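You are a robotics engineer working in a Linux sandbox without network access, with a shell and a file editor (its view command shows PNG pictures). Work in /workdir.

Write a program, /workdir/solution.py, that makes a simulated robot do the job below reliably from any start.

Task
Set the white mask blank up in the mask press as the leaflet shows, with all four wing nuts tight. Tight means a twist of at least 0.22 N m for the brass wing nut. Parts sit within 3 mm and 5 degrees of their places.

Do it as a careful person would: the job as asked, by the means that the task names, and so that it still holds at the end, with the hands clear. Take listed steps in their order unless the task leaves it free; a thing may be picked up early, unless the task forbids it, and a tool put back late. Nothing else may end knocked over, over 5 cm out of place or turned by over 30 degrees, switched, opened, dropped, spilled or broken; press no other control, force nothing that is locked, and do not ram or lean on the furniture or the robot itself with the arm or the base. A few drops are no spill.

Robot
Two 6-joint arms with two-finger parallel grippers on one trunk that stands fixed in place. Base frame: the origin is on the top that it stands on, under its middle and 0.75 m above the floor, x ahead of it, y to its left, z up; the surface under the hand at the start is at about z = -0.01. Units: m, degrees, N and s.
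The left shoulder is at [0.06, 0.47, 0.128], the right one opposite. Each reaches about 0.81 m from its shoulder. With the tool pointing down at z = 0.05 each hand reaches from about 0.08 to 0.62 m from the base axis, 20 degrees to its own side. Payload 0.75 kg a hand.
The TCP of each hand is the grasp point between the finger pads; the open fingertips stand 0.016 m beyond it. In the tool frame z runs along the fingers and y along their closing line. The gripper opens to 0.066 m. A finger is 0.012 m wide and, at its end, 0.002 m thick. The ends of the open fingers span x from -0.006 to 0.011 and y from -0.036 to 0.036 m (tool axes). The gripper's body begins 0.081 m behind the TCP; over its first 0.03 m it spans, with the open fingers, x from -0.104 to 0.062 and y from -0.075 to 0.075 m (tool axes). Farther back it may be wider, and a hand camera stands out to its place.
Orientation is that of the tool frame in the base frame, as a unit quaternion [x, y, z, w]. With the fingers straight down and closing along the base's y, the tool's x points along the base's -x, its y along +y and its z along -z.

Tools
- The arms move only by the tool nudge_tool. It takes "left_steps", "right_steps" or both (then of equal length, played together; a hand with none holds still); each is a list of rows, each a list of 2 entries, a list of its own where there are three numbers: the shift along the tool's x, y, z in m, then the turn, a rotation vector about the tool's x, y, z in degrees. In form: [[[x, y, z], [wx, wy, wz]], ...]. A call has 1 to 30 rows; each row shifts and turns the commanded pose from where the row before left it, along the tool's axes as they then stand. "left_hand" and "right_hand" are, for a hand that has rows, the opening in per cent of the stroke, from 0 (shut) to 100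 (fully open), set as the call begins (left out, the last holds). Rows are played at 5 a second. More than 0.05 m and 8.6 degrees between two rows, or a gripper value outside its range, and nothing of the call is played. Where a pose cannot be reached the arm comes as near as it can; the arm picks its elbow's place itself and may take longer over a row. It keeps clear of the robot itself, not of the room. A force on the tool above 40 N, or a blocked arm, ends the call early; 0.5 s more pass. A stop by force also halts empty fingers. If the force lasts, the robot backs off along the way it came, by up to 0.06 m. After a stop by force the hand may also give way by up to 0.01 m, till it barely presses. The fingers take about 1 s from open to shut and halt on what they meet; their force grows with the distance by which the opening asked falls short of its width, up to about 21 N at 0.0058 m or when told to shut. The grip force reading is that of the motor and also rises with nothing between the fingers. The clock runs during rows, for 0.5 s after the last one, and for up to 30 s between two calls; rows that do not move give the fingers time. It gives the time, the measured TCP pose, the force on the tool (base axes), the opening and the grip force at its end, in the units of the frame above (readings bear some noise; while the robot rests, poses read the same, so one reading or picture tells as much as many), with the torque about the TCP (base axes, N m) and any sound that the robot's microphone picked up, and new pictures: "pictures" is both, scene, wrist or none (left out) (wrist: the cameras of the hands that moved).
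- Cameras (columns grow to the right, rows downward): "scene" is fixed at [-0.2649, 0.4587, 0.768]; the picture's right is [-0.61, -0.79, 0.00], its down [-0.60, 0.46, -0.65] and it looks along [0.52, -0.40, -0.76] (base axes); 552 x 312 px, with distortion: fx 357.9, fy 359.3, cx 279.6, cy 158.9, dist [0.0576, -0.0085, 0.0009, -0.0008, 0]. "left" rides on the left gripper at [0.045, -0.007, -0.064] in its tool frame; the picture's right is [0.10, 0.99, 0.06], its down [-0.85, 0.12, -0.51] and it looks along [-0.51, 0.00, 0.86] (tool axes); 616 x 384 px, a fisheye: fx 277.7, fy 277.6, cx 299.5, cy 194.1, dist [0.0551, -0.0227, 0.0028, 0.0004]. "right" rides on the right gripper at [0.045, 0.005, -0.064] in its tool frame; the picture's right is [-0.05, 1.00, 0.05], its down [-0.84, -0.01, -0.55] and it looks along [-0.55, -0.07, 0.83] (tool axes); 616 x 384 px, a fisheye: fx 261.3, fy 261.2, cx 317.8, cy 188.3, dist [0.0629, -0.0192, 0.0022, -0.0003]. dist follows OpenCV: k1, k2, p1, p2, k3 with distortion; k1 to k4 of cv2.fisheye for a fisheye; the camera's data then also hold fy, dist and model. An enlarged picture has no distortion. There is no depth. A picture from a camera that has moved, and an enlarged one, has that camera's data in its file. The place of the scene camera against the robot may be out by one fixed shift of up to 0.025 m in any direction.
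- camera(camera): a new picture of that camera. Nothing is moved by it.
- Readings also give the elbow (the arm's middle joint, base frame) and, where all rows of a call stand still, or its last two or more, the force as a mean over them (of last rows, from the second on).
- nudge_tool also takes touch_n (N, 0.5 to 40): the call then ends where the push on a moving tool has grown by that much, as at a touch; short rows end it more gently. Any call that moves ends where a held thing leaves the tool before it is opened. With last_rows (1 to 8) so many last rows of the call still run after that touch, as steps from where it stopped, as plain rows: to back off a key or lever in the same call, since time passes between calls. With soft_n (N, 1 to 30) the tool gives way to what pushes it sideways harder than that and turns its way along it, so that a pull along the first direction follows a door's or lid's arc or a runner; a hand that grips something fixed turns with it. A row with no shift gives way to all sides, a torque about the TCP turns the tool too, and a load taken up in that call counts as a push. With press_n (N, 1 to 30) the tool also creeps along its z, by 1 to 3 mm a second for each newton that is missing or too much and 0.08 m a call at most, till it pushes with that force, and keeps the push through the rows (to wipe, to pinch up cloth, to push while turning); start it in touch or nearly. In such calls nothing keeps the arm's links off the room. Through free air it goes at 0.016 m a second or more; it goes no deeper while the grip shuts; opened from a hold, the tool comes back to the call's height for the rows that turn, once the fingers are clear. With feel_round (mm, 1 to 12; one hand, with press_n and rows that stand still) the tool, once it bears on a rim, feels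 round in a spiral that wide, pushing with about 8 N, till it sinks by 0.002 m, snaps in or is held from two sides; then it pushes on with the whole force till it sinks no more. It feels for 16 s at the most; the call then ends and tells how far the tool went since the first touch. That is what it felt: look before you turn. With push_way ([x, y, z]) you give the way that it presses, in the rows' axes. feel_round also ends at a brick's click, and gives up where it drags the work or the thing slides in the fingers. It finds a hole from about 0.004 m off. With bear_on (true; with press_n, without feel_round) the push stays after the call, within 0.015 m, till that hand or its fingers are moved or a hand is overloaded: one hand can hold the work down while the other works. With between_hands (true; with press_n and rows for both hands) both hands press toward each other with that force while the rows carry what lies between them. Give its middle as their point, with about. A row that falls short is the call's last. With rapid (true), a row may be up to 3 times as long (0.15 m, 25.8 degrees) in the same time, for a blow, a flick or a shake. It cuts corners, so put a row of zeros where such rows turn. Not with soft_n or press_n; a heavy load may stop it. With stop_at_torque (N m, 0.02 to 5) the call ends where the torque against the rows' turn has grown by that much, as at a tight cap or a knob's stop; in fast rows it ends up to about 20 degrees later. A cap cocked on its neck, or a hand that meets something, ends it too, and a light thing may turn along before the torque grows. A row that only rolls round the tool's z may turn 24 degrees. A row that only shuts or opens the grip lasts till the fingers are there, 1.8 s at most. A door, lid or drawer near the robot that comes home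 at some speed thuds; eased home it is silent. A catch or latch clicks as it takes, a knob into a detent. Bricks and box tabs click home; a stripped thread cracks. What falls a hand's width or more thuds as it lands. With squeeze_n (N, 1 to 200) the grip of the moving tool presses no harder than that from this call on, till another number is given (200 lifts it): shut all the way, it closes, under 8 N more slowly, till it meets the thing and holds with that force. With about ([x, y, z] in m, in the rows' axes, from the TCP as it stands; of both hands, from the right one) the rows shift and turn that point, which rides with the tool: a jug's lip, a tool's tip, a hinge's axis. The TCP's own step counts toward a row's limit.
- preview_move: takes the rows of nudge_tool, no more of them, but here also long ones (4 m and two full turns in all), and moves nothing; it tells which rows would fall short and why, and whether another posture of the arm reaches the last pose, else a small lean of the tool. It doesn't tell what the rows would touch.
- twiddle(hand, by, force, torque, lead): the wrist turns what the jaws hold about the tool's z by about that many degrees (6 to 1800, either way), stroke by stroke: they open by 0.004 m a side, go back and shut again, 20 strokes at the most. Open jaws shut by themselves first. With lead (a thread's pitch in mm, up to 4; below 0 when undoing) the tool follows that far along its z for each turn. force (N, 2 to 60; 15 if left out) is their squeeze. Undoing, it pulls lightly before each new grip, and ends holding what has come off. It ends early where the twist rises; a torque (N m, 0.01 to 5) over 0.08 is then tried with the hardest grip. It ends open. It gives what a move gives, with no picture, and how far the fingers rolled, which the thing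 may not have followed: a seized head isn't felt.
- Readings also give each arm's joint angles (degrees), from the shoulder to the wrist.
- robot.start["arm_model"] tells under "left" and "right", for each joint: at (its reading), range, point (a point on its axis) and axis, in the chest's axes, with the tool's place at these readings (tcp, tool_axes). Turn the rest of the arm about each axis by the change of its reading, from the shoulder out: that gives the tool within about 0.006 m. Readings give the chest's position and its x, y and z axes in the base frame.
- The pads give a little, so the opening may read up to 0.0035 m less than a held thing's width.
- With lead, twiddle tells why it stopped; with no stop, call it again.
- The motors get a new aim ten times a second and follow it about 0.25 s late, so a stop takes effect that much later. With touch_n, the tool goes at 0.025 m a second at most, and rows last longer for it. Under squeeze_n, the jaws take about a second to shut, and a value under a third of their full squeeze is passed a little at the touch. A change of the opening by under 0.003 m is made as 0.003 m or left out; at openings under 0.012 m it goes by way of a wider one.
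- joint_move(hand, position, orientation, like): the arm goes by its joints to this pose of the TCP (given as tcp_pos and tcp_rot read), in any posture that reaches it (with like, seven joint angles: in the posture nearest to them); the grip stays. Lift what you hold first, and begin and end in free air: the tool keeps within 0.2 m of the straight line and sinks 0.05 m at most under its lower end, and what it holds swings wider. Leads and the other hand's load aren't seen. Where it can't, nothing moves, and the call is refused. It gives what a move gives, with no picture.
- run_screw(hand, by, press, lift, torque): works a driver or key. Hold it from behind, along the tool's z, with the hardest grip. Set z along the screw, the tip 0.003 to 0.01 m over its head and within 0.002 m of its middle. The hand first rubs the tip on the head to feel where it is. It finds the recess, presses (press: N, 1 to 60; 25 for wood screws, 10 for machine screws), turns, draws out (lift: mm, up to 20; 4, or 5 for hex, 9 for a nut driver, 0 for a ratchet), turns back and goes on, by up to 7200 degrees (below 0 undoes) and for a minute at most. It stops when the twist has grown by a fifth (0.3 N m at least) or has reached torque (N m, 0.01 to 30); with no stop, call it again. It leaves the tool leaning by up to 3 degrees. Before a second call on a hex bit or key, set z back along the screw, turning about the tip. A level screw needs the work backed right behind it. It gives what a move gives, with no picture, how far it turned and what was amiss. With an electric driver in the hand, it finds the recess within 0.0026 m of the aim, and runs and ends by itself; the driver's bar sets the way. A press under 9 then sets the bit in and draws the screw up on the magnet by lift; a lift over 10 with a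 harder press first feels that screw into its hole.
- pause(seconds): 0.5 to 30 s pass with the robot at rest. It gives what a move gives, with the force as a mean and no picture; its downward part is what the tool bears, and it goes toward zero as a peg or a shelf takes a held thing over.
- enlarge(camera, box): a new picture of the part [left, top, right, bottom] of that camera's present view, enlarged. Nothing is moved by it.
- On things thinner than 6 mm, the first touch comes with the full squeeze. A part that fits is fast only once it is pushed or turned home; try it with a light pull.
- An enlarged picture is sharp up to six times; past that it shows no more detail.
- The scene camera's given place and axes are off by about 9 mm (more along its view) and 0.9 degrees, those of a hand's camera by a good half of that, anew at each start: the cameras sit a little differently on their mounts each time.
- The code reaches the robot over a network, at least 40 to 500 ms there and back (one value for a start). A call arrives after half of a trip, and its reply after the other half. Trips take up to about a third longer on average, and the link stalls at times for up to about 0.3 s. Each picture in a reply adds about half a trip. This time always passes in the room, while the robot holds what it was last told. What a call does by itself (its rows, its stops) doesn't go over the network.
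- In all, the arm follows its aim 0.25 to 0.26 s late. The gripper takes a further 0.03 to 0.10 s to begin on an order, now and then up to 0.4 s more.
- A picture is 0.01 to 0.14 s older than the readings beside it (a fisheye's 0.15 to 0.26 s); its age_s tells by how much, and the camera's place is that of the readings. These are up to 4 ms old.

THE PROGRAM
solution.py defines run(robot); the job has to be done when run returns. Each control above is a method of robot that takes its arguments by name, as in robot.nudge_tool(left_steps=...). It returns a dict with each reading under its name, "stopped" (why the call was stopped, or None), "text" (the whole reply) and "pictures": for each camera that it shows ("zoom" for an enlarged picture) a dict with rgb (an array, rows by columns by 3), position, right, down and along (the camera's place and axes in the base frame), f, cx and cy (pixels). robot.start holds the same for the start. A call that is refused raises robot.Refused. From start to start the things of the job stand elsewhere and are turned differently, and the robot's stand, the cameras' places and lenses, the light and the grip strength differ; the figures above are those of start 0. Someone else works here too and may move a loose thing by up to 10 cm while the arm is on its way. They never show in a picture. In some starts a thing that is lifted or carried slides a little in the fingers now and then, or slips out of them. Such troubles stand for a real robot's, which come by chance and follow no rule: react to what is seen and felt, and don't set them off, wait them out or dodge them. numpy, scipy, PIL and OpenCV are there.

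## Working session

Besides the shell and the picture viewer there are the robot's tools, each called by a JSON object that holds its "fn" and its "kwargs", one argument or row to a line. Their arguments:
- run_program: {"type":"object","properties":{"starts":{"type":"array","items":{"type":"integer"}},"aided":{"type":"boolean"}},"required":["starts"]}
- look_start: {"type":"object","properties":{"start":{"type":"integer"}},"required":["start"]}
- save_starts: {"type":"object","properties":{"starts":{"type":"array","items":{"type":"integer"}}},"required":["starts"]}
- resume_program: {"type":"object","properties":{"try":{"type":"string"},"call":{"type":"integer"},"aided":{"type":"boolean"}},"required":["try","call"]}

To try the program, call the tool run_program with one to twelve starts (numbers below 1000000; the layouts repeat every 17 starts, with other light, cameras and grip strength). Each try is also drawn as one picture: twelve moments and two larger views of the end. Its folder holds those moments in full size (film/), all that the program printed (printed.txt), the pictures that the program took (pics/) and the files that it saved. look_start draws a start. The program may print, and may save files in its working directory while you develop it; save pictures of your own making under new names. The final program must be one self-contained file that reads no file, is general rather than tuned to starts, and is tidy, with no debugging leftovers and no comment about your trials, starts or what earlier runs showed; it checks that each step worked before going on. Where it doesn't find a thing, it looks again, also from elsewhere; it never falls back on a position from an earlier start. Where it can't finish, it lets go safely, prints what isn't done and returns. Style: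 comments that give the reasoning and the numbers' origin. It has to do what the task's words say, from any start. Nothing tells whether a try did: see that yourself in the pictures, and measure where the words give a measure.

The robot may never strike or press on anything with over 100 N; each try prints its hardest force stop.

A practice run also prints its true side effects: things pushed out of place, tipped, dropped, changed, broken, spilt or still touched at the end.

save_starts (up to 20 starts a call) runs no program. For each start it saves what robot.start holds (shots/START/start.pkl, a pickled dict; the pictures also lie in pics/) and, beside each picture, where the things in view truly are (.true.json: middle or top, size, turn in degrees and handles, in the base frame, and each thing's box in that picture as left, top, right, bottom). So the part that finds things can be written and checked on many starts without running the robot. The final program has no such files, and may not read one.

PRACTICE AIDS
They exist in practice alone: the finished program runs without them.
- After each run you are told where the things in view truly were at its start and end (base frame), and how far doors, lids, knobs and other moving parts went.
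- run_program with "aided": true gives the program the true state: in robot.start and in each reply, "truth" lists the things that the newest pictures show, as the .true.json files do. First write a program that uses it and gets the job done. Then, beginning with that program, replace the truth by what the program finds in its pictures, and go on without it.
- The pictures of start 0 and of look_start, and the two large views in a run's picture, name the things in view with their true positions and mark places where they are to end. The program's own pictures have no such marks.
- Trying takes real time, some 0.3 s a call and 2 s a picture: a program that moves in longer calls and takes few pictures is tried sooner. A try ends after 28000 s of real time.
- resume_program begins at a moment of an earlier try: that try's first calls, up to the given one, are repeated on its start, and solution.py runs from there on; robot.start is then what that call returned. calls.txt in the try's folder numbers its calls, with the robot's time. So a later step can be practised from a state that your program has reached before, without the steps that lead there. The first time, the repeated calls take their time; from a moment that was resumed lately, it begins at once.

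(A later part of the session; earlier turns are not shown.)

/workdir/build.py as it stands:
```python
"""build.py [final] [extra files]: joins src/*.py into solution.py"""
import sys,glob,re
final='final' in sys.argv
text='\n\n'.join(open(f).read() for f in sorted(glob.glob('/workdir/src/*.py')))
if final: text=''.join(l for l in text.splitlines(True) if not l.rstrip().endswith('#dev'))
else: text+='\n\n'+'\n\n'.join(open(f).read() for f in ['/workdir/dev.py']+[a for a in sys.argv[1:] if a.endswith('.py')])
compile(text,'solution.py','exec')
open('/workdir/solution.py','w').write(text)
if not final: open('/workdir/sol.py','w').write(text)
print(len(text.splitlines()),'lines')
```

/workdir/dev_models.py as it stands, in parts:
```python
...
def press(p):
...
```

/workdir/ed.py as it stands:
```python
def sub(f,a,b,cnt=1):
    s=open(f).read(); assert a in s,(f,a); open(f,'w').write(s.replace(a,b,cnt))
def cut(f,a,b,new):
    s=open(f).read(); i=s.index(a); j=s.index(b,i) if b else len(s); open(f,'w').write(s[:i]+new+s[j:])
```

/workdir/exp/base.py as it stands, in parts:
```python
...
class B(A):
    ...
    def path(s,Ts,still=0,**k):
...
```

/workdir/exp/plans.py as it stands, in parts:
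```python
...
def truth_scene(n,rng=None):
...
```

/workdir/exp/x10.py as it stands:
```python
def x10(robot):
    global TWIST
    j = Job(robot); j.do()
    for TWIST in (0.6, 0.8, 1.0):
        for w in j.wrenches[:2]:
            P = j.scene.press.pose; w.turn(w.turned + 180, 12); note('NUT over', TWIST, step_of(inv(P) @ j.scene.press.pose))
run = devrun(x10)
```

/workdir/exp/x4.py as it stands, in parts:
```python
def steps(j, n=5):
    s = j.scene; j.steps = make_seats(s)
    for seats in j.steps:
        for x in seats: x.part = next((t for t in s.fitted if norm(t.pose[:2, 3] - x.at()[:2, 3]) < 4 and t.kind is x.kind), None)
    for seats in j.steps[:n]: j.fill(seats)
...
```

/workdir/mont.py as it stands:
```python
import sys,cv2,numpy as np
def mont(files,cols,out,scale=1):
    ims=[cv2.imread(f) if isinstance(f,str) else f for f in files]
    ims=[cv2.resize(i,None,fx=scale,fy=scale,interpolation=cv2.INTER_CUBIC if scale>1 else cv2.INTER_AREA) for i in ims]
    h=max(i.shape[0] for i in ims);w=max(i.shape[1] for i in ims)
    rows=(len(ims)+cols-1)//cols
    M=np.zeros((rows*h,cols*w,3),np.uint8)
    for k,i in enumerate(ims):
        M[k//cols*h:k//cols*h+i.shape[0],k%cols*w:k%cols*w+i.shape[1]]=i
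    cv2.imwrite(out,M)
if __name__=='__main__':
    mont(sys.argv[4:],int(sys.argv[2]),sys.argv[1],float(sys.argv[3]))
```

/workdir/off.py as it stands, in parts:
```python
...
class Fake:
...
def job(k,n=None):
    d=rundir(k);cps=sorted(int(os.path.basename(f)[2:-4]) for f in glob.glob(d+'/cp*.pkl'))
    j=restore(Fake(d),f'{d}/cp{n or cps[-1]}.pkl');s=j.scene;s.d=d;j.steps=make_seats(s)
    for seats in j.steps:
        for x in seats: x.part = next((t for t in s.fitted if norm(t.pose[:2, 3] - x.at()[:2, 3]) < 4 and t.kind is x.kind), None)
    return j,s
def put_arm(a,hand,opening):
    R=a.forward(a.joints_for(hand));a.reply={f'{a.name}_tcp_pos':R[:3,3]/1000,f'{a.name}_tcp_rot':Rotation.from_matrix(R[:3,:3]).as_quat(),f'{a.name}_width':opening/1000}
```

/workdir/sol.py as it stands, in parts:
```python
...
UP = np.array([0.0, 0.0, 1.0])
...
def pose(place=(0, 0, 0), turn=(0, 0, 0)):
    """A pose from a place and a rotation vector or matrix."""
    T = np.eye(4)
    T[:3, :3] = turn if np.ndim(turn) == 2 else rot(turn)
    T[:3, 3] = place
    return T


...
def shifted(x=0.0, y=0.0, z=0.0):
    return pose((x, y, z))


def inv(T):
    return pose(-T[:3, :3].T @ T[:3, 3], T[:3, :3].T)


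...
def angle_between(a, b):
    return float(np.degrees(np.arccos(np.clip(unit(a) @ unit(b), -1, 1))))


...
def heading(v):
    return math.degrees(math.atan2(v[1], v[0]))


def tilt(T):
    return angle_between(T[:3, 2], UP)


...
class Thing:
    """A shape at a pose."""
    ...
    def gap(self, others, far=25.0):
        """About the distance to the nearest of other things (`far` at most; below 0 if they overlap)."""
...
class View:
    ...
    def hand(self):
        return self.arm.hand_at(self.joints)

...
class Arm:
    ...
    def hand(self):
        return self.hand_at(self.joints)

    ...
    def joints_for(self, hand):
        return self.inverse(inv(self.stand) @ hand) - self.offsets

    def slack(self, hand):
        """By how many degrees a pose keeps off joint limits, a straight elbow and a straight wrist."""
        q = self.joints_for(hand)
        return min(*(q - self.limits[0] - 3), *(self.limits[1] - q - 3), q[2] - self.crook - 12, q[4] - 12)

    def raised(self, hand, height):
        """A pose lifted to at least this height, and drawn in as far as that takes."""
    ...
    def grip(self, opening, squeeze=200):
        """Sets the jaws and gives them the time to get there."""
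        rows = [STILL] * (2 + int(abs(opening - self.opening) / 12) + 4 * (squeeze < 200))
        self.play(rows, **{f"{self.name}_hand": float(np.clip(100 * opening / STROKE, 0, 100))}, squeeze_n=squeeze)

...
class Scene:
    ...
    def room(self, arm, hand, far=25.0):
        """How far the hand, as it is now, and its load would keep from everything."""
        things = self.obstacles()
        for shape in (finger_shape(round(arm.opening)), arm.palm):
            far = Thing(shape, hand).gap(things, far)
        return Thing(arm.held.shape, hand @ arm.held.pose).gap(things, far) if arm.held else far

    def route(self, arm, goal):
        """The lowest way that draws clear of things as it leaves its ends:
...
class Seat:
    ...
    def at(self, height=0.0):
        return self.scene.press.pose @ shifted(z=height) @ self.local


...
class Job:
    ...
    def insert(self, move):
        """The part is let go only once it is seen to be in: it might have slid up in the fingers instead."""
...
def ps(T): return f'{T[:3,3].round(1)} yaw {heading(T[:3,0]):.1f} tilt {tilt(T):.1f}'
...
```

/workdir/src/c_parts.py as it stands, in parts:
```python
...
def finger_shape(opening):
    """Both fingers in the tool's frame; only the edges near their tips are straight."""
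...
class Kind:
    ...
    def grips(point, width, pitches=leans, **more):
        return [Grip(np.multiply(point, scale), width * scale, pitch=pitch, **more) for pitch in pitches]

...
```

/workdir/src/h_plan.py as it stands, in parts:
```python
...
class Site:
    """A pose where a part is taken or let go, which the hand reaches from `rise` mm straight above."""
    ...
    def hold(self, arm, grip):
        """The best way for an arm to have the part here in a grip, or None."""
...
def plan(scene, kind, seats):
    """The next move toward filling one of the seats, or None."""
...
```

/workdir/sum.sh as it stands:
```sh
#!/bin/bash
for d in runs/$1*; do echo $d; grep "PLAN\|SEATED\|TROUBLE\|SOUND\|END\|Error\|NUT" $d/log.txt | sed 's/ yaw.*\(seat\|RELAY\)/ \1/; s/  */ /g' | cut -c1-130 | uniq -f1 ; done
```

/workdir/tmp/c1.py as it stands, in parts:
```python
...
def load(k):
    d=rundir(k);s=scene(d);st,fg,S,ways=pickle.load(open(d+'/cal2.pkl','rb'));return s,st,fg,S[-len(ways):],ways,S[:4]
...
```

```bash
cd /workdir && cat > tmp/w2.py <<'EOF'
import sys;sys.path.insert(0,'exp')
from plans import *
SAVE[0]=None
j,s=job('026_start19')
for t in s.loose: print(t.kind.name,ps(t.pose))
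print('leaflet',ps(s.leaflet.pose), 'press',ps(s.press.pose))
t=[t for t in s.loose if t.kind.name=='wing nut' and tilt(t.pose)>60][0]
k=t.kind;src=Site(s,k,t.pose,thing=t)
print(t.pose.round(2))
for a in s.arms:
  for g in k.grips:
    h=src.hold(a,g)
    if h:
        H=t.pose@h.twin@g.pose
        print(a.name,round(g.width),'pitch',round(heading([-g.pose[2,2],g.pose[2,0]])),g.fits,'cost',round(h.cost,1),round(g.cost,1),'lean',round(angle_between(H[:3,2],-UP)),H[:3,2].round(2), 'x', H[:3,0].round(2))
EOF
./py tmp/w2.py; ./py exp/why.py 0 2
```

```text
mask [374.4 308.    3.2] yaw 130.8 tilt 0.4
collar [315.6 461.4  -6.4] yaw -6.8 tilt 0.4
eye block [205.7 181.7   3.6] yaw 163.4 tilt 0.1
eye block [262.5 335.1   3.7] yaw 122.1 tilt 0.1
wing nut [171.2 233.9  -6.7] yaw 112.1 tilt 0.3
wing nut [282.7 409.2   2.4] yaw 107.6 tilt 0.6
wing nut [176.3 361.6   3. ] yaw 22.4 tilt 0.7
collar [175.4 118.5  -5.8] yaw 5.3 tilt 0.4
collar [232.1 401.9   2.9] yaw -0.4 tilt 0.4
collar [279.  240.1   1.8] yaw -0.2 tilt 0.4
top mould [ 381.7 -187.7    2.1] yaw 105.7 tilt 0.1
clamp bar [ 303.2 -239.4    1.7] yaw 6.3 tilt 0.8
clamp bar [ 208.7 -240.2    6.8] yaw 130.1 tilt 7.0
wing nut [ 492.5 -237.3    6.9] yaw 107.2 tilt 121.1
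leaflet [584.2 172.6  -3.9] yaw 6.1 tilt 3.9 press [316.   37.9   4.7] yaw -82.3 tilt 0.1
[[  -0.3     0.49    0.82  492.5 ]
 [   0.96    0.15    0.25 -237.27]
 [  -0.      0.86   -0.52    6.93]
 [   0.      0.      0.      1.  ]]
right 39 pitch 100 False cost 3.7 11.1 lean 21 [-0.34 -0.11 -0.93] x [ 0.89  0.28 -0.36]
right 39 pitch -100 False cost 2.3 11.1 lean 21 [-0.34 -0.11 -0.93] x [-0.89 -0.28  0.36]
2 wing nut [ 505.2 -233.5    4.1] yaw -73.0 tilt 121.0 offboard 61.7 low -8.8 near []
    left reach 0 holds [] target 29
    right reach 12 holds [(39, 100), (39, -100)] target 57
```

```bash
cd /workdir && cat > tmp/w2.py <<'EOF'
import sys;sys.path.insert(0,'exp')
from plans import *
SAVE[0]=None
for s in (truth_scene(2),job('026_start19')[1]):
  t=[t for t in s.loose if t.kind.name=='wing nut' and tilt(t.pose)>60][0]
  k=t.kind;a=s.arms[1]
  print(s.scale,t.low[2]-t.pose[2,3])
  for g in k.grips:
    if not g.fits:
      for tw in k.twins:
        H=t.pose@tw@g.pose
        if angle_between(H[:3,2],-UP)<70: print('pitch',round(heading([-g.pose[2,2],g.pose[2,0]])),'lean',round(angle_between(H[:3,2],-UP)),'low',(Thing(finger_shape(50),H).low[2]-t.low[2]).round(1),'palm',(Thing(a.palm,H).low[2]-t.low[2]).round(1))
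EOF
./py tmp/w2.py
```

```text
0.9817045961624276 -11.971100247791133
pitch 60 lean 61 low -1.7 palm -14.8
pitch -60 lean 61 low -1.6 palm -44.9
pitch 70 lean 51 low -1.0 palm 2.7
pitch -70 lean 51 low -1.0 palm -20.3
pitch 80 lean 41 low -0.2 palm 20.3
pitch -80 lean 41 low -0.2 palm 5.0
pitch 90 lean 31 low 0.9 palm 37.5
pitch -90 lean 31 low 0.9 palm 30.4
pitch 100 lean 21 low 2.1 palm 53.7
pitch -100 lean 21 low 2.1 palm 55.1
0.9805366752220154 -11.96132679288358
pitch 60 lean 61 low -1.7 palm -9.4
pitch -60 lean 61 low -1.7 palm -45.1
pitch 70 lean 51 low -1.1 palm 8.2
pitch -70 lean 51 low -1.1 palm -20.6
pitch 80 lean 41 low -0.3 palm 25.7
pitch -80 lean 41 low -0.2 palm 4.8
pitch 90 lean 31 low 0.8 palm 42.6
pitch -90 lean 31 low 0.8 palm 30.2
pitch 100 lean 21 low 2.0 palm 58.5
pitch -100 lean 21 low 2.0 palm 54.8
```

```bash
cd /workdir && python3 -c "
from ed import *
sub('src/c_parts.py','pinch=(4 - 3 * side, 0, 14), fits=False)]','pinch=(4 + 2 * side, 0, 13), fits=False)]')
" && python3 build.py exp/x10.py && ./py tmp/w2.py | head -11 && ./py exp/plans.py 0 2 6
```

```text
2012 lines
0.9817045961624276 -11.971100247791133
pitch 60 lean 61 low 2.2 palm -11.0
pitch -60 lean 61 low 2.2 palm -41.0
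pitch 70 lean 51 low 2.2 palm 5.9
pitch -70 lean 51 low 2.2 palm -17.1
pitch 80 lean 41 low 2.3 palm 22.8
pitch -80 lean 41 low 2.4 palm 7.6
pitch 90 lean 31 low 2.6 palm 39.2
pitch -90 lean 31 low 2.6 palm 32.1
pitch 100 lean 21 low 2.9 palm 54.6
pitch -100 lean 21 low 2.9 palm 55.9
2 4s/1 pv35 l1 l1 | l5 | r2 | r1 r7 | l1 l1 l2 l4 | l1 l1 l2 >r16 r2 |
6 38s/18 pv1381 l1 >r11 >r12 r1 | l6 | r1 | r1 r2 | l1 l2 l4 r8 | l1 l2 l6 >r13 r8 |
```

{"fn": "run_program", "kwargs": {
  "starts": [36,45],
  "aided": true
}}

```text
start 36: the program ran to its end; ended at 5 s after 5 calls; force stops 0; side effects: none; picture: runs/027_start36/film.png
truly, at the start (base frame, m): mask press middle [0.314, 0.038, 0.055], turned -83.0 degrees; red eye block middle [0.205, 0.182, 0.027], turned -17.0 degrees; red eye block middle [0.263, 0.335, 0.027], turned 122.0 degrees; white mask blank middle [0.371, 0.305, 0.023], turned 130.0 degrees; wooden top mould middle [0.378, -0.187, 0.036], turned 105.0 degrees; blue clamp bar middle [0.3, -0.239, 0.007], turned -174.0 degrees; blue clamp bar middle [0.205, -0.239, 0.006], turned -50.0 degrees; black collar middle [0.278, 0.241, 0.006], turned 134.0 degrees; black collar middle [0.316, 0.461, -0.003], turned -36.0 degrees; black collar middle [0.174, 0.119, -0.003], turned -133.0 degrees; black collar middle [0.232, 0.402, 0.006], turned -138.0 degrees; brass wing nut middle [0.17, 0.235, 0.003], turned -68.0 degrees; brass wing nut middle [0.282, 0.409, 0.011], turned 107.0 degrees; brass wing nut middle [0.176, 0.362, 0.011], turned -158.0 degrees; brass wing nut middle [0.497, -0.236, -0.001], turned -73.0 degrees; press project board middle [0.323, 0.05, -0.003], turned -86.0 degrees
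truly, at the end (base frame, m): mask press middle [0.314, 0.038, 0.055], turned -83.0 degrees; red eye block middle [0.205, 0.182, 0.027], turned -17.0 degrees; red eye block middle [0.263, 0.335, 0.027], turned 122.0 degrees; white mask blank middle [0.371, 0.305, 0.023], turned 130.0 degrees; wooden top mould middle [0.378, -0.187, 0.036], turned 105.0 degrees; blue clamp bar middle [0.3, -0.239, 0.007], turned -174.0 degrees; blue clamp bar middle [0.205, -0.239, 0.006], turned -50.0 degrees; black collar middle [0.278, 0.241, 0.006], turned 134.0 degrees; black collar middle [0.316, 0.461, -0.003], turned -36.0 degrees; black collar middle [0.174, 0.119, -0.003], turned -133.0 degrees; black collar middle [0.232, 0.402, 0.006], turned -138.0 degrees; brass wing nut middle [0.17, 0.235, 0.003], turned -68.0 degrees; brass wing nut middle [0.282, 0.409, 0.011], turned 107.0 degrees; brass wing nut middle [0.176, 0.362, 0.011], turned -158.0 degrees; brass wing nut middle [0.497, -0.236, -0.001], turned -73.0 degrees; press project board middle [0.323, 0.05, -0.003], turned -86.0 degrees
Traceback (most recent call last):
  File "solution.py", line 1970, in run
    try: fn(Spy(robot))
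         ~~^^^^^^^^^^^^
  File "solution.py", line 2008, in x10
    j = Job(robot); j.do()
                    ~~~~^^
  File "solution.py", line 1909, in do
    scene.survey()
    ~~~~~~~~~~~~^^
  File "solution.py", line 1259, in survey
    self.calibrate()
    ~~~~~~~~~~~~~~^^
  File "solution.py", line 1110, in calibrate
    self.park(arm)
    ~~~~~~~~~^^^^^
  File "solution.py", line 1074, in park
    arm.follow(self.route(arm, arm.home), pace=40)
               ~~~~~~~~~~^^^^^^^^^^^^^^^
  File "solution.py", line 1063, in route
    raise Trouble(f"the {arm.name} arm has no clear way")
<run_path>.Trouble: the right arm has no clear way

start 45: the program ran to its end; ended at 1298 s after 863 calls; force stops 0; side effects: none; picture: runs/027_start45/film.png
truly, at the start (base frame, m): mask press middle [0.314, -0.073, 0.058], turned -86.0 degrees; red eye block middle [0.303, 0.132, 0.029], turned 155.0 degrees; red eye block middle [0.159, 0.339, 0.004], turned -122.0 degrees; white mask blank middle [0.387, 0.169, 0.026], turned 83.0 degrees; wooden top mould middle [0.505, -0.415, 0.034], turned -179.0 degrees; blue clamp bar middle [0.291, -0.377, 0.009], turned 18.0 degrees; blue clamp bar middle [0.235, -0.419, 0.009], turned -169.0 degrees; black collar middle [0.186, -0.007, 0.0], turned 140.0 degrees; black collar middle [0.183, 0.05, 0.0], turned 85.0 degrees; black collar middle [0.351, 0.299, 0.008], turned 16.0 degrees; black collar middle [0.208, 0.21, 0.008], turned 12.0 degrees; brass wing nut middle [0.203, 0.141, 0.014], turned 102.0 degrees; brass wing nut middle [0.306, 0.285, 0.014], turned 98.0 degrees; brass wing nut middle [0.182, 0.259, 0.005], turned -73.0 degrees; brass wing nut middle [0.228, -0.232, 0.014], turned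 -158.0 degrees; press project board middle [0.335, -0.072, 0.0], turned -86.0 degrees
truly, at the end (base frame, m): mask press middle [0.314, -0.073, 0.058], turned -86.0 degrees; red eye block middle [0.308, -0.037, 0.048], turned -97.0 degrees; red eye block middle [0.313, -0.11, 0.048], turned 104.0 degrees; white mask blank middle [0.381, 0.165, 0.03], turned 82.0 degrees; wooden top mould middle [0.505, -0.415, 0.034], turned -179.0 degrees; blue clamp bar middle [0.291, -0.377, 0.009], turned 18.0 degrees; blue clamp bar middle [0.235, -0.419, 0.009], turned -169.0 degrees; black collar middle [0.186, -0.007, 0.0], turned 140.0 degrees; black collar middle [0.183, 0.05, 0.0], turned 85.0 degrees; black collar middle [0.351, 0.299, 0.008], turned 16.0 degrees; black collar middle [0.208, 0.21, 0.008], turned 12.0 degrees; brass wing nut middle [0.203, 0.141, 0.014], turned 102.0 degrees; brass wing nut middle [0.306, 0.285, 0.014], turned 98.0 degrees; brass wing nut middle [0.182, 0.259, 0.005], turned -73.0 degrees; brass wing nut middle [0.228, -0.232, 0.014], turned -158.0 degrees
Traceback (most recent call last):
  File "solution.py", line 1970, in run
    try: fn(Spy(robot))
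         ~~^^^^^^^^^^^^
  File "solution.py", line 2008, in x10
    j = Job(robot); j.do()
                    ~~~~^^
  File "solution.py", line 1912, in do
    self.persist(lambda: self.fill(seats), 6 + 3 * len(seats))
    ~~~~~~~~~~~~^^^^^^^^^^^^^^^^^^^^^^^^^^^^^^^^^^^^^^^^^^^^^^
  File "solution.py", line 1868, in persist
    return work()
  File "solution.py", line 1912, in <lambda>
    self.persist(lambda: self.fill(seats), 6 + 3 * len(seats))
                         ~~~~~~~~~^^^^^^^
  File "solution.py", line 1887, in fill
    raise Trouble(f"no {kind.name} was found within reach")
<run_path>.Trouble: no mask was found within reach
```

```bash
cd /workdir && ./sum.sh 027_start45; grep -n "PLAN mask" -A14 runs/027_start45/log.txt | cut -c1-170 | head -60
```

```text
runs/027_start45
 128s c107 PLAN eye block left 1.55 from [296. 133. 30.] to [300.6 -36.2 29.8] seat w 17.56 lean 0.00 0.48 1.06
 177s c148 SEATED eye block [ 0.34 0.62 2.79 1.03 1.04 -2.34] 0.60
 180s c155 PLAN eye block left 14.41 from [152. 340. 4.] to [160. 100. -3.3] RELAY w 38.84 lean 60.00 3.49 3.16
 188s c162 TROUBLE the eye block is no longer where it was
 201s c175 PLAN eye block left 14.68 from [208. 391. 4.] to [435. 375. -3.3] RELAY w 38.84 lean 60.00 2.59 2.91
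 225s c195 PLAN eye block left 3.30 from [435. 374. 21.] to [ 304.8 -108.9 29.7] seat w 17.56 lean 20.00 1.48 1.38
 278s c241 SEATED eye block [ 0.23 -0.23 -1.46 -0.77 0.23 0.16] 0.81
 280s c251 PLAN mask left 8.25 from [382. 170. 27.] to [ 110. -125. -2.8] RELAY w 45.12 lean 10.00 0.93 1.92
 299s c265 TROUBLE the left arm has no clear way
 321s c290 PLAN mask left 9.27 from [379. 168. 27.] to [ 110. -125. -2.8] RELAY w 45.12 lean 10.00 0.95 2.92
 339s c304 TROUBLE the left arm has no clear way
 362s c329 PLAN mask left 10.07 from [377. 165. 27.] to [ 110. -125. -2.8] RELAY w 45.12 lean 10.00 0.65 1.97
 379s c344 TROUBLE the left arm has no clear way
 400s c369 PLAN mask left 11.11 from [380. 164. 27.] to [ 110. -125. -2.8] RELAY w 45.12 lean 10.00 0.65 2.97
 417s c382 TROUBLE the left arm has no clear way
 437s c407 PLAN mask left 11.74 from [381. 163. 27.] to [ 110. -150. -2.8] RELAY w 45.12 lean 30.00 1.73 3.70
 456s c421 TROUBLE the left arm has no clear way
 593s c513 TROUBLE no mask was found within reach
 727s c602 TROUBLE no mask was found within reach
 854s c689 TROUBLE no mask was found within reach
 985s c776 TROUBLE no mask was found within reach
1113s c863 TROUBLE no mask was found within reach
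1113s c863 END cpu 58.10
193: 280s c251 PLAN mask left 8.25 from [382. 170.  27.] to [ 110.  -125.    -2.8] yaw 120.0 tilt 0.0 RELAY w 45.12 lean 10.00 0.93 1.92
194- 285s c255 v67 rec_ask[0.91] l score 0.91 n 230 [382.9 169.3   5.3] yaw 83.0 tilt 0.1
195- 285s c255   examine [ 0.93 -0.41  0.06] 0.91 [382.9 169.3   5.3] yaw 83.0 tilt 0.1
196- 287s c257 settle 2 [-0.28  0.84 -1.4 ]
197- 288s c259 v68 near l score 0.91 n 197 [382.7 169.5   5.3] yaw 82.9 tilt 0.1
198- 288s c259   examine [-0.04  0.    0.13] 0.89 [382.9 169.4   5.4] yaw 83.0 tilt 0.1
199- 290s c261 settle 1 [ 0.69 -0.13  0.72]
200- 294s c262 gripped 47.90 45.12 7.40
201- 299s c265 v69 held l score 0.85 n 143 [382.  169.7  46.7] yaw 82.7 tilt 3.4
202- 299s c265   held moved [-0.74  0.12 -0.03] [ 0.07 -4.04  0.67]
203- 299s c265 TROUBLE the left arm has no clear way
204- 315s c276 v70 whole l score 0.77 n 507 [306.4 -72.1   6.8] yaw -86.6 tilt 0.2
205- 315s c276 v70 press l score 0.81 n 535 [306.4 -72.1   7. ] yaw -86.6 tilt 0.2
206- 315s c276   press moved [-0.54 -0.1   0.    0.   -0.   -0.  ]
207- 317s c278 hints mask [0.91]
--
210: 321s c290 PLAN mask left 9.27 from [379. 168.  27.] to [ 110.  -125.    -2.8] yaw 120.0 tilt 0.0 RELAY w 45.12 lean 10.00 0.95 2.92
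211- 326s c294 v73 rec_ask[0.91] l score 0.91 n 230 [379.5 168.    4.9] yaw 82.3 tilt 0.1
212- 326s c294   examine [ 0.14 -0.33 -0.2 ] 0.91 [379.5 168.    4.9] yaw 82.3 tilt 0.1
213- 328s c296 settle 2 [ 0.37 -0.69 -0.9 ]
214- 329s c298 v74 near l score 0.92 n 198 [379.7 167.9   5.4] yaw 82.3 tilt 0.2
215- 329s c298   examine [ 0.1  -0.04  0.45] 0.90 [379.7 167.9   5.3] yaw 82.3 tilt 0.2
216- 331s c300 settle 1 [-0.02 -0.06  0.35]
217- 335s c301 gripped 48.60 45.12 6.00
218- 339s c304 v75 held l score 0.83 n 142 [378.8 170.1  47.3] yaw 82.2 tilt 1.9
219- 339s c304   held moved [-0.33 -0.01 -0.07] [-0.02 -1.84  0.25]
220- 339s c304 TROUBLE the left arm has no clear way
221- 355s c315 v76 whole l score 0.78 n 505 [306.5 -72.3   6.6] yaw -86.6 tilt 0.2
222- 355s c315 v76 press l score 0.82 n 533 [306.5 -72.3   6.9] yaw -86.6 tilt 0.2
223- 355s c315   press moved [ 0.18  0.01  0.   -0.   -0.   -0.02]
224- 357s c317 hints mask [0.92]
--
227: 362s c329 PLAN mask left 10.07 from [377. 165.  27.] to [ 110.  -125.    -2.8] yaw 60.0 tilt 0.0 RELAY w 45.12 lean 10.00 0.65 1.97
228- 365s c333 v79 rec_ask[0.88] l score 0.88 n 227 [377.6 164.3   5.3] yaw 81.4 tilt 0.3
229- 365s c333   examine [ 0.55 -0.26  0.03] 0.88 [377.6 164.3   5.3] yaw 81.4 tilt 0.3
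230- 367s c334 settle 1 [0.28 0.49 0.25]
231- 368s c336 v80 near l score 0.82 n 215 [377.9 164.1   5.3] yaw 81.4 tilt 0.2
232- 368s c336   examine [ 0.03 -0.08 -0.01] 0.85 [377.8 164.3   5.3] yaw 81.4 tilt 0.0
233- 372s c340 settle 3 [-0.41  0.3   0.16]
234- 375s c341 gripped 47.30 45.12 7.50
235- 379s c344 v81 held l score 0.83 n 156 [378.  162.9  44.9] yaw 81.8 tilt 0.1
236- 379s c344   held moved [-1.2   0.05  0.15] [-0.16 -0.34 -0.57]
237- 379s c344 TROUBLE the left arm has no clear way
238- 393s c355 v82 whole l score 0.78 n 507 [306.5 -72.4   6.8] yaw -86.6 tilt 0.2
239- 393s c355 v82 press l score 0.81 n 536 [306.5 -72.4   7. ] yaw -86.6 tilt 0.2
240- 393s c355   press moved [ 0.1   0.05  0.   -0.    0.   -0.02]
241- 396s c357 hints mask [0.91]
--
244: 400s c369 PLAN mask left 11.11 from [380. 164.  27.] to [ 110.  -125.    -2.8] yaw 60.0 tilt 0.0 RELAY w 45.12 lean 10.00 0.65 2.97
245- 403s c373 v85 rec_ask[0.89] l score 0.89 n 227 [379.7 163.5   5.5] yaw 82.0 tilt 0.3
246- 403s c373   examine [-0.03 -0.11 -0.01] 0.89 [379.7 163.5   5.5] yaw 82.0 tilt 0.3
247- 405s c374 settle 1 [ 0.25 -0.68  1.29]
248- 406s c376 v86 near l score 0.81 n 216 [380.  163.2   5.1] yaw 82.0 tilt 0.2
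249- 406s c376   examine [ 0.1  -0.09 -0.22] 0.84 [379.9 163.4   5.2] yaw 82.0 tilt 0.0
250- 408s c378 settle 1 [ 0.26  0.06 -1.34]
251- 412s c379 gripped 48.30 45.12 8.30
252- 416s c382 v87 held l score 0.83 n 146 [379.2 163.3  45.9] yaw 81.9 tilt 0.1
253- 416s c382   held moved [ 0.09 -0.17 -0.14] [ 0.15 -0.7  -0.05]
254- 417s c382 TROUBLE the left arm has no clear way
255- 431s c393 v88 whole l score 0.77 n 507 [306.4 -72.2   6.9] yaw -86.6 tilt 0.2
```

```bash
cd /workdir && cat > tmp/r1.py <<'EOF'
from off import *
import glob
for d in ['/workdir/runs/027_start36']+sorted(glob.glob('/workdir/shots/*')):
    s=Scene(Fake(d));out=[]
    for a in s.arms:
        try: s.route(a,a.home);ok='ok'
        except Trouble: ok='FAIL'
        out.append(f'{a.name[0]} {ok} {a.hand[:3,3].round()} room {s.room(a,a.hand):.0f} slack {a.slack(a.hand):.0f}')
    if 'FAIL' in str(out) or 'room 25' not in out[1] or 'room 25' not in out[0]: print(d[-8:],*out)
EOF
./py tmp/r1.py; ls shots | wc -l
```

```text
_start36 l ok [336. 395. 294.] room 25 slack 20 r FAIL [349. -33. 223.] room 25 slack -8
/shots/2 l ok [440. 373. 225.] room 23 slack 30 r ok [ 394. -471.  202.] room 25 slack 38
/shots/7 l ok [311. 281. 315.] room 25 slack 16 r FAIL [350. -32. 222.] room 25 slack -9
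22
```

```bash
cd /workdir && ls runs/027_start45/cp*; cat > tmp/r2.py <<'EOF'
from off import *
SAVE[0]=None
j,s=job('027_start45')
for a in s.arms: put_arm(a,a.home,66)
k=s.kinds[1];seats=j.steps[1];t=[t for t in s.loose if t.kind is k][0]
src=[Site(s,k,t.pose,thing=t)];tg=[Site(s,k,x.at(x.release+2),x.clear-x.release,seat=x) for x in seats]
a=s.arms[0];print(a.upper,a.fore,a.tool,a.crook)
for g in k.grips:
    H=tg[0].pose@g.pose
    print(round(g.cost,1),round(a.slack(H)),round(a.slack(shifted(z=tg[0].rise)@H)),a.joints_for(H).round(),src[0].hold(a,g) and src[0].hold(a,g).cost,tg[0].hold(a,g) and tg[0].hold(a,g).cost)
m=plan(s,k,seats);print(ps(m.target.pose))
H=shifted(z=40)@t.pose@m.grip.pose;put_arm(a,H,48);s.loose.remove(t);a.held=Thing(k.shape,inv(m.grip.pose),k)
G=shifted(z=30)@m.target.pose@m.grip.pose
print(s.room(a,H),s.room(a,G),a.slack(G),a.joints_for(G).round(),a.joints_for(H).round())
for h in (110,150,190,230,270):
    R=a.raised(G,h);print(h,R[:3,3].round(),s.room(a,R),a.slack(R))
EOF
./py tmp/r2.py
```

```text
runs/027_start45/cp107.pkl
runs/027_start45/cp148.pkl
runs/027_start45/cp241.pkl
305.8642345878315 300.0177661406071 199.74999374217768 11.221873601886552
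0.0 -12 -12 [ 66.  64.  11.  -1. 103.  71.] 0.7499691988675835 None
0.0 -12 -12 [  67.   64.   11.   -1.  103. -108.] 0.5557336499752669 None
0.1 -11 -12 [ 69.  63.  12. -10.  99.  73.] 0.9298077913572635 None
0.1 -12 -12 [ 63.  64.  11.   9. 106.  71.] 0.675180470957756 None
0.1 -12 -12 [  64.   64.   11.    9.  106. -108.] 0.6560458919042298 None
0.1 -1 -12 [  70.   58.   22.  -10.   95. -106.] 5.741315305590706 None
0.4 11 -7 [ 73.  53.  34. -20.  86.  78.] 1.1995961582568788 None
0.4 -12 -12 [ 60.  66.  11.  18. 109.  71.] 1.0436507887944282 None
0.4 -12 -12 [  60.   65.   11.   19.  110. -108.] 1.0265175327385885 None
0.4 13 0 [  74.   52.   36.  -20.   85. -101.] None None
1.0 17 11 [ 76.  50.  42. -30.  81.  84.] 1.7124828111283135 None
1.0 -12 -12 [ 57.  67.  11.  28. 112.  72.] 1.589850138922385 None
1.0 -12 -12 [  58.   67.   11.   28.  113. -107.] 1.5687735861721288 None
1.0 17 13 [ 77.  50.  44. -31.  80. -95.] None None
[ 110.  -125.    -2.8] yaw 120.0 tilt 0.0
25.0 25.0 6.182900733157808 [ 82.  57.  29.   9.  88. -66.] [  41.   27.   80.    5.   79. -145.]
110 [ 112. -108.  110.] 24.95227194469345 10.094958503102866
150 [110. -94. 150.] 12.582903931989136 10.107922943190857
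190 [107. -76. 190.] -1.498870799341823 10.12552871137001
230 [104. -55. 230.] -13.950612720277615 10.14824235549817
270 [100. -30. 270.] -6.8209374768714355 10.176718331947853
```

View /workdir/runs/027_start45/film.png

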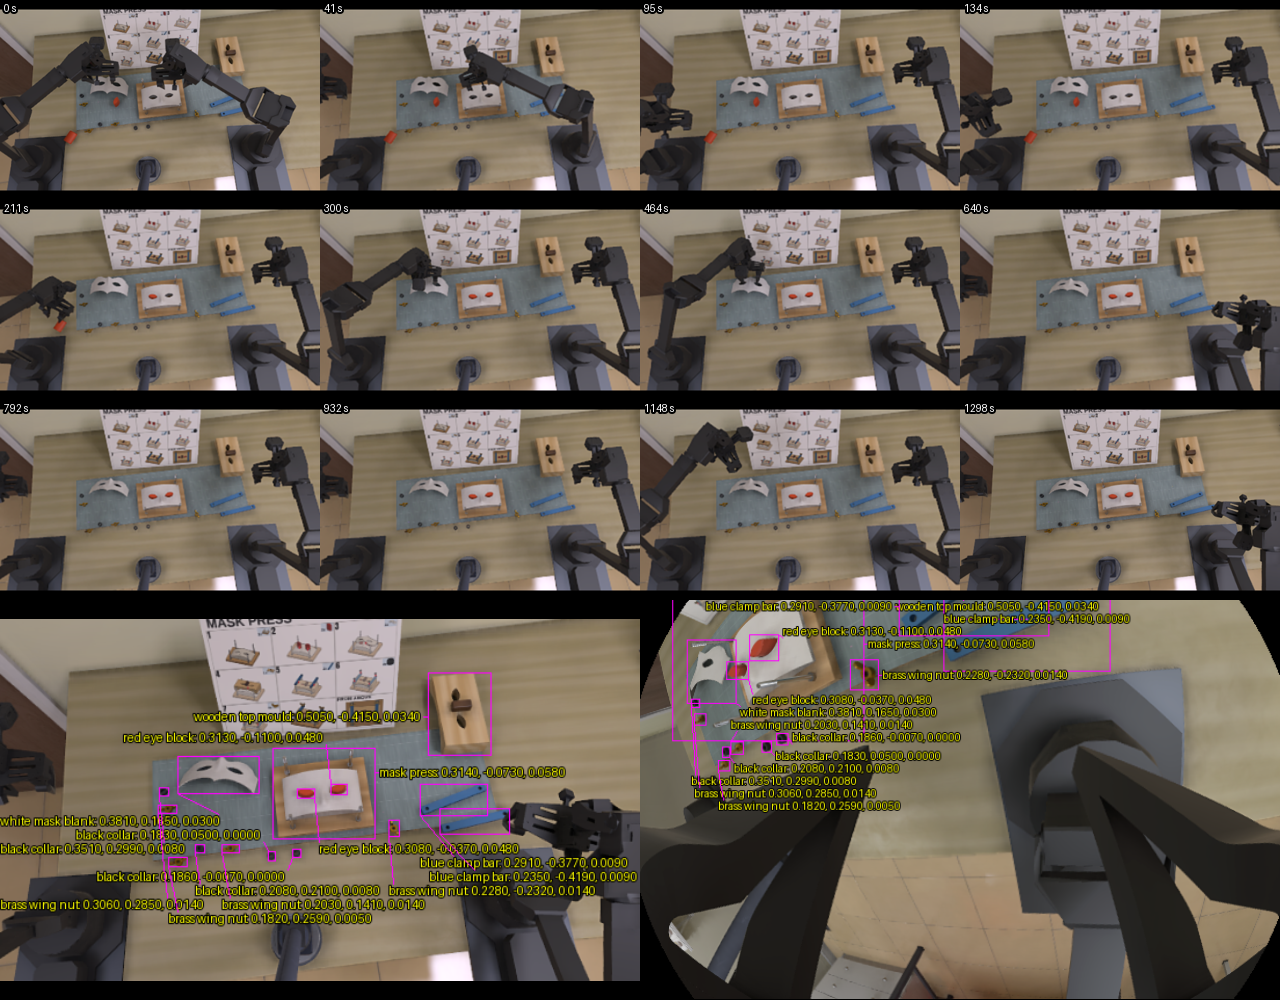

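```bash
cd /workdir && grep -n "c421 TROUBLE" -A32 runs/027_start45/log.txt | cut -c1-150; ls runs/027_start45 | grep "o09\|o10"; cat >> tmp/r2.py <<'EOF'
a.held=None;s.loose.append(t)
for g in (k.grips[6],k.grips[9],k.grips[10],k.grips[13]):
    H=tg[0].pose@g.pose
    for h in np.linspace(0,tg[0].rise,3):
        f,p=(Thing(sh,shifted(z=h)@H) for sh in (finger_shape(59),a.palm))
        print(round(g.cost,1),round(h),[(o.kind.name if o.kind else i,round(f.gap([o]),1),round(p.gap([o]),1)) for i,o in enumerate(tg[0].obstacles) if min(f.gap([o]),p.gap([o]))<20])
EOF
./py tmp/r2.py | tail -12
```

```text
271: 456s c421 TROUBLE the left arm has no clear way
272- 472s c432 v94 whole l score 0.77 n 505 [306.5 -72.3   6.8] yaw -86.6 tilt 0.2
273- 472s c432 v94 press l score 0.81 n 535 [306.5 -72.3   7. ] yaw -86.6 tilt 0.2
274- 472s c432   press moved [ 0.09  0.14  0.   -0.    0.   -0.01]
275- 474s c434 hints mask [0.67]
276- 476s c436 v96 rec_ask[0.65_0.65_0.29_0.34] l score 0.65 n 230 [365.  167.2  11.5] yaw 82.1 tilt 31.1
277- 478s c438 hints mask [0.66]
278- 480s c440 v98 rec_ask[0.69_0.68_0.25_0.32] l score 0.69 n 210 [365.3 167.9  14.3] yaw 81.8 tilt 31.4
279- 483s c442 hints mask [0.44]
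280- 485s c444 hints mask [0.44]
281- 491s c447 hints mask [0.48]
282- 496s c450 hints mask [0.38]
283- 501s c453 hints mask [0.48]
284- 504s c455 hints mask [0.50]
285- 507s c457 hints mask [0.45]
286- 511s c460 hints mask [0.70]
287- 513s c462 v107 rec_ask[0.71_0.32_0.24_0.30] l score 0.71 n 230 [365.4 166.7  10.6] yaw 82.0 tilt 31.1
288- 515s c464 hints mask [0.71]
289- 517s c466 v109 rec_ask[0.69_0.55_0.69_0.23] l score 0.69 n 230 [365.5 166.6  10.3] yaw 82.0 tilt 30.9
290- 519s c468 hints mask [0.41]
291- 522s c470 hints mask [0.43]
292- 528s c473 hints mask [0.50]
293- 529s c475 v113 rec_ask[0.34_0.46_0.42_0.33] r score 0.46 n 136 [ 537.9 -116.     7.1] yaw -178.6 tilt 7.1
294- 534s c478 hints mask [0.41]
295- 538s c481 hints mask [0.47]
296- 542s c483 hints mask [0.50]
297- 544s c485 hints mask [0.46]
298- 550s c488 hints mask [0.67]
299- 552s c490 v119 rec_ask[0.68_0.67_0.27_0.28] l score 0.68 n 230 [365.7 167.6  11.1] yaw 82.4 tilt 31.4
300- 554s c492 hints mask [0.73]
301- 556s c494 v121 rec_ask[0.73_0.72_0.31_0.73] l score 0.73 n 230 [365.6 167.4  10.7] yaw 82.2 tilt 31.4
302- 558s c496 hints mask [0.45]
303- 561s c498 hints mask [0.43]
o090_rec_ask[0.90_0.38_0.30_0.23].jpg
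o091_rec_ask[0.93].jpg
o092_near.jpg
o093_held.jpg
o094_press.jpg
o094_whole.jpg
o096_rec_ask[0.65_0.65_0.29_0.34].jpg
o098_rec_ask[0.69_0.68_0.25_0.32].jpg
o107_rec_ask[0.71_0.32_0.24_0.30].jpg
o109_rec_ask[0.69_0.55_0.69_0.23].jpg
0.4 0 [(0, np.float64(14.7), np.float64(25.0)), ('eye block', np.float64(1.1), 25.0), ('eye block', np.float64(1.1), 25.0)]
0.4 19 [('eye block', np.float64(19.2), 25.0), ('eye block', np.float64(19.2), 25.0)]
0.4 39 []
0.4 0 [(0, np.float64(12.6), np.float64(25.0)), ('eye block', np.float64(1.1), 25.0), ('eye block', np.float64(1.1), 25.0)]
0.4 19 [('eye block', np.float64(19.2), 25.0), ('eye block', np.float64(19.2), 25.0)]
0.4 39 []
1.0 0 [(0, np.float64(8.6), np.float64(25.0)), ('eye block', np.float64(0.4), 25.0), ('eye block', np.float64(0.4), 25.0)]
1.0 19 [('eye block', np.float64(16.7), 25.0), ('eye block', np.float64(16.7), 25.0)]
1.0 39 []
1.0 0 [(0, np.float64(3.3), np.float64(25.0)), ('eye block', np.float64(0.5), 25.0), ('eye block', np.float64(0.5), 25.0)]
1.0 19 [(0, np.float64(18.9), np.float64(25.0)), ('eye block', np.float64(16.7), 25.0), ('eye block', np.float64(16.7), 25.0)]
1.0 39 []
```

```bash
cd /workdir && ./py mont.py tmp/m.png 3 0.8 runs/027_start45/o090* runs/027_start45/o096* runs/027_start45/o121* runs/027_start45/o093* runs/027_start45/o107* runs/027_start45/o092*; grep -h "blank" shots/*/pics/*scene*.true.json | head -0; ./py - <<'EOF'
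import json,glob
for n in range(17):
    for f in glob.glob(f'/workdir/shots/{n}/pics/*.true.json'):
        t=[t for t in json.load(open(f))['things'] if 'blank' in t['name']]
        if t: print(n,t[0]['tilt'],t[0]['size'],end=' | ');break
EOF
```

```text
0 3 [0.18, 0.089, 0.044] | 1 0 [0.19, 0.094, 0.047] | 2 0 [0.177, 0.088, 0.044] | 3 0 [0.178, 0.088, 0.044] | 4 3 [0.184, 0.091, 0.045] | 5 3 [0.188, 0.093, 0.046] | 6 0 [0.188, 0.093, 0.046] | 7 3 [0.176, 0.087, 0.043] | 8 0 [0.178, 0.088, 0.044] | 9 0 [0.178, 0.088, 0.044] | 10 3 [0.18, 0.089, 0.044] | 11 0 [0.177, 0.088, 0.044] | 12 3 [0.188, 0.093, 0.046] | 13 0 [0.184, 0.091, 0.045] | 14 0 [0.176, 0.087, 0.043] | 15 0 [0.176, 0.087, 0.043] | 16 0 [0.179, 0.089, 0.044] | 
```

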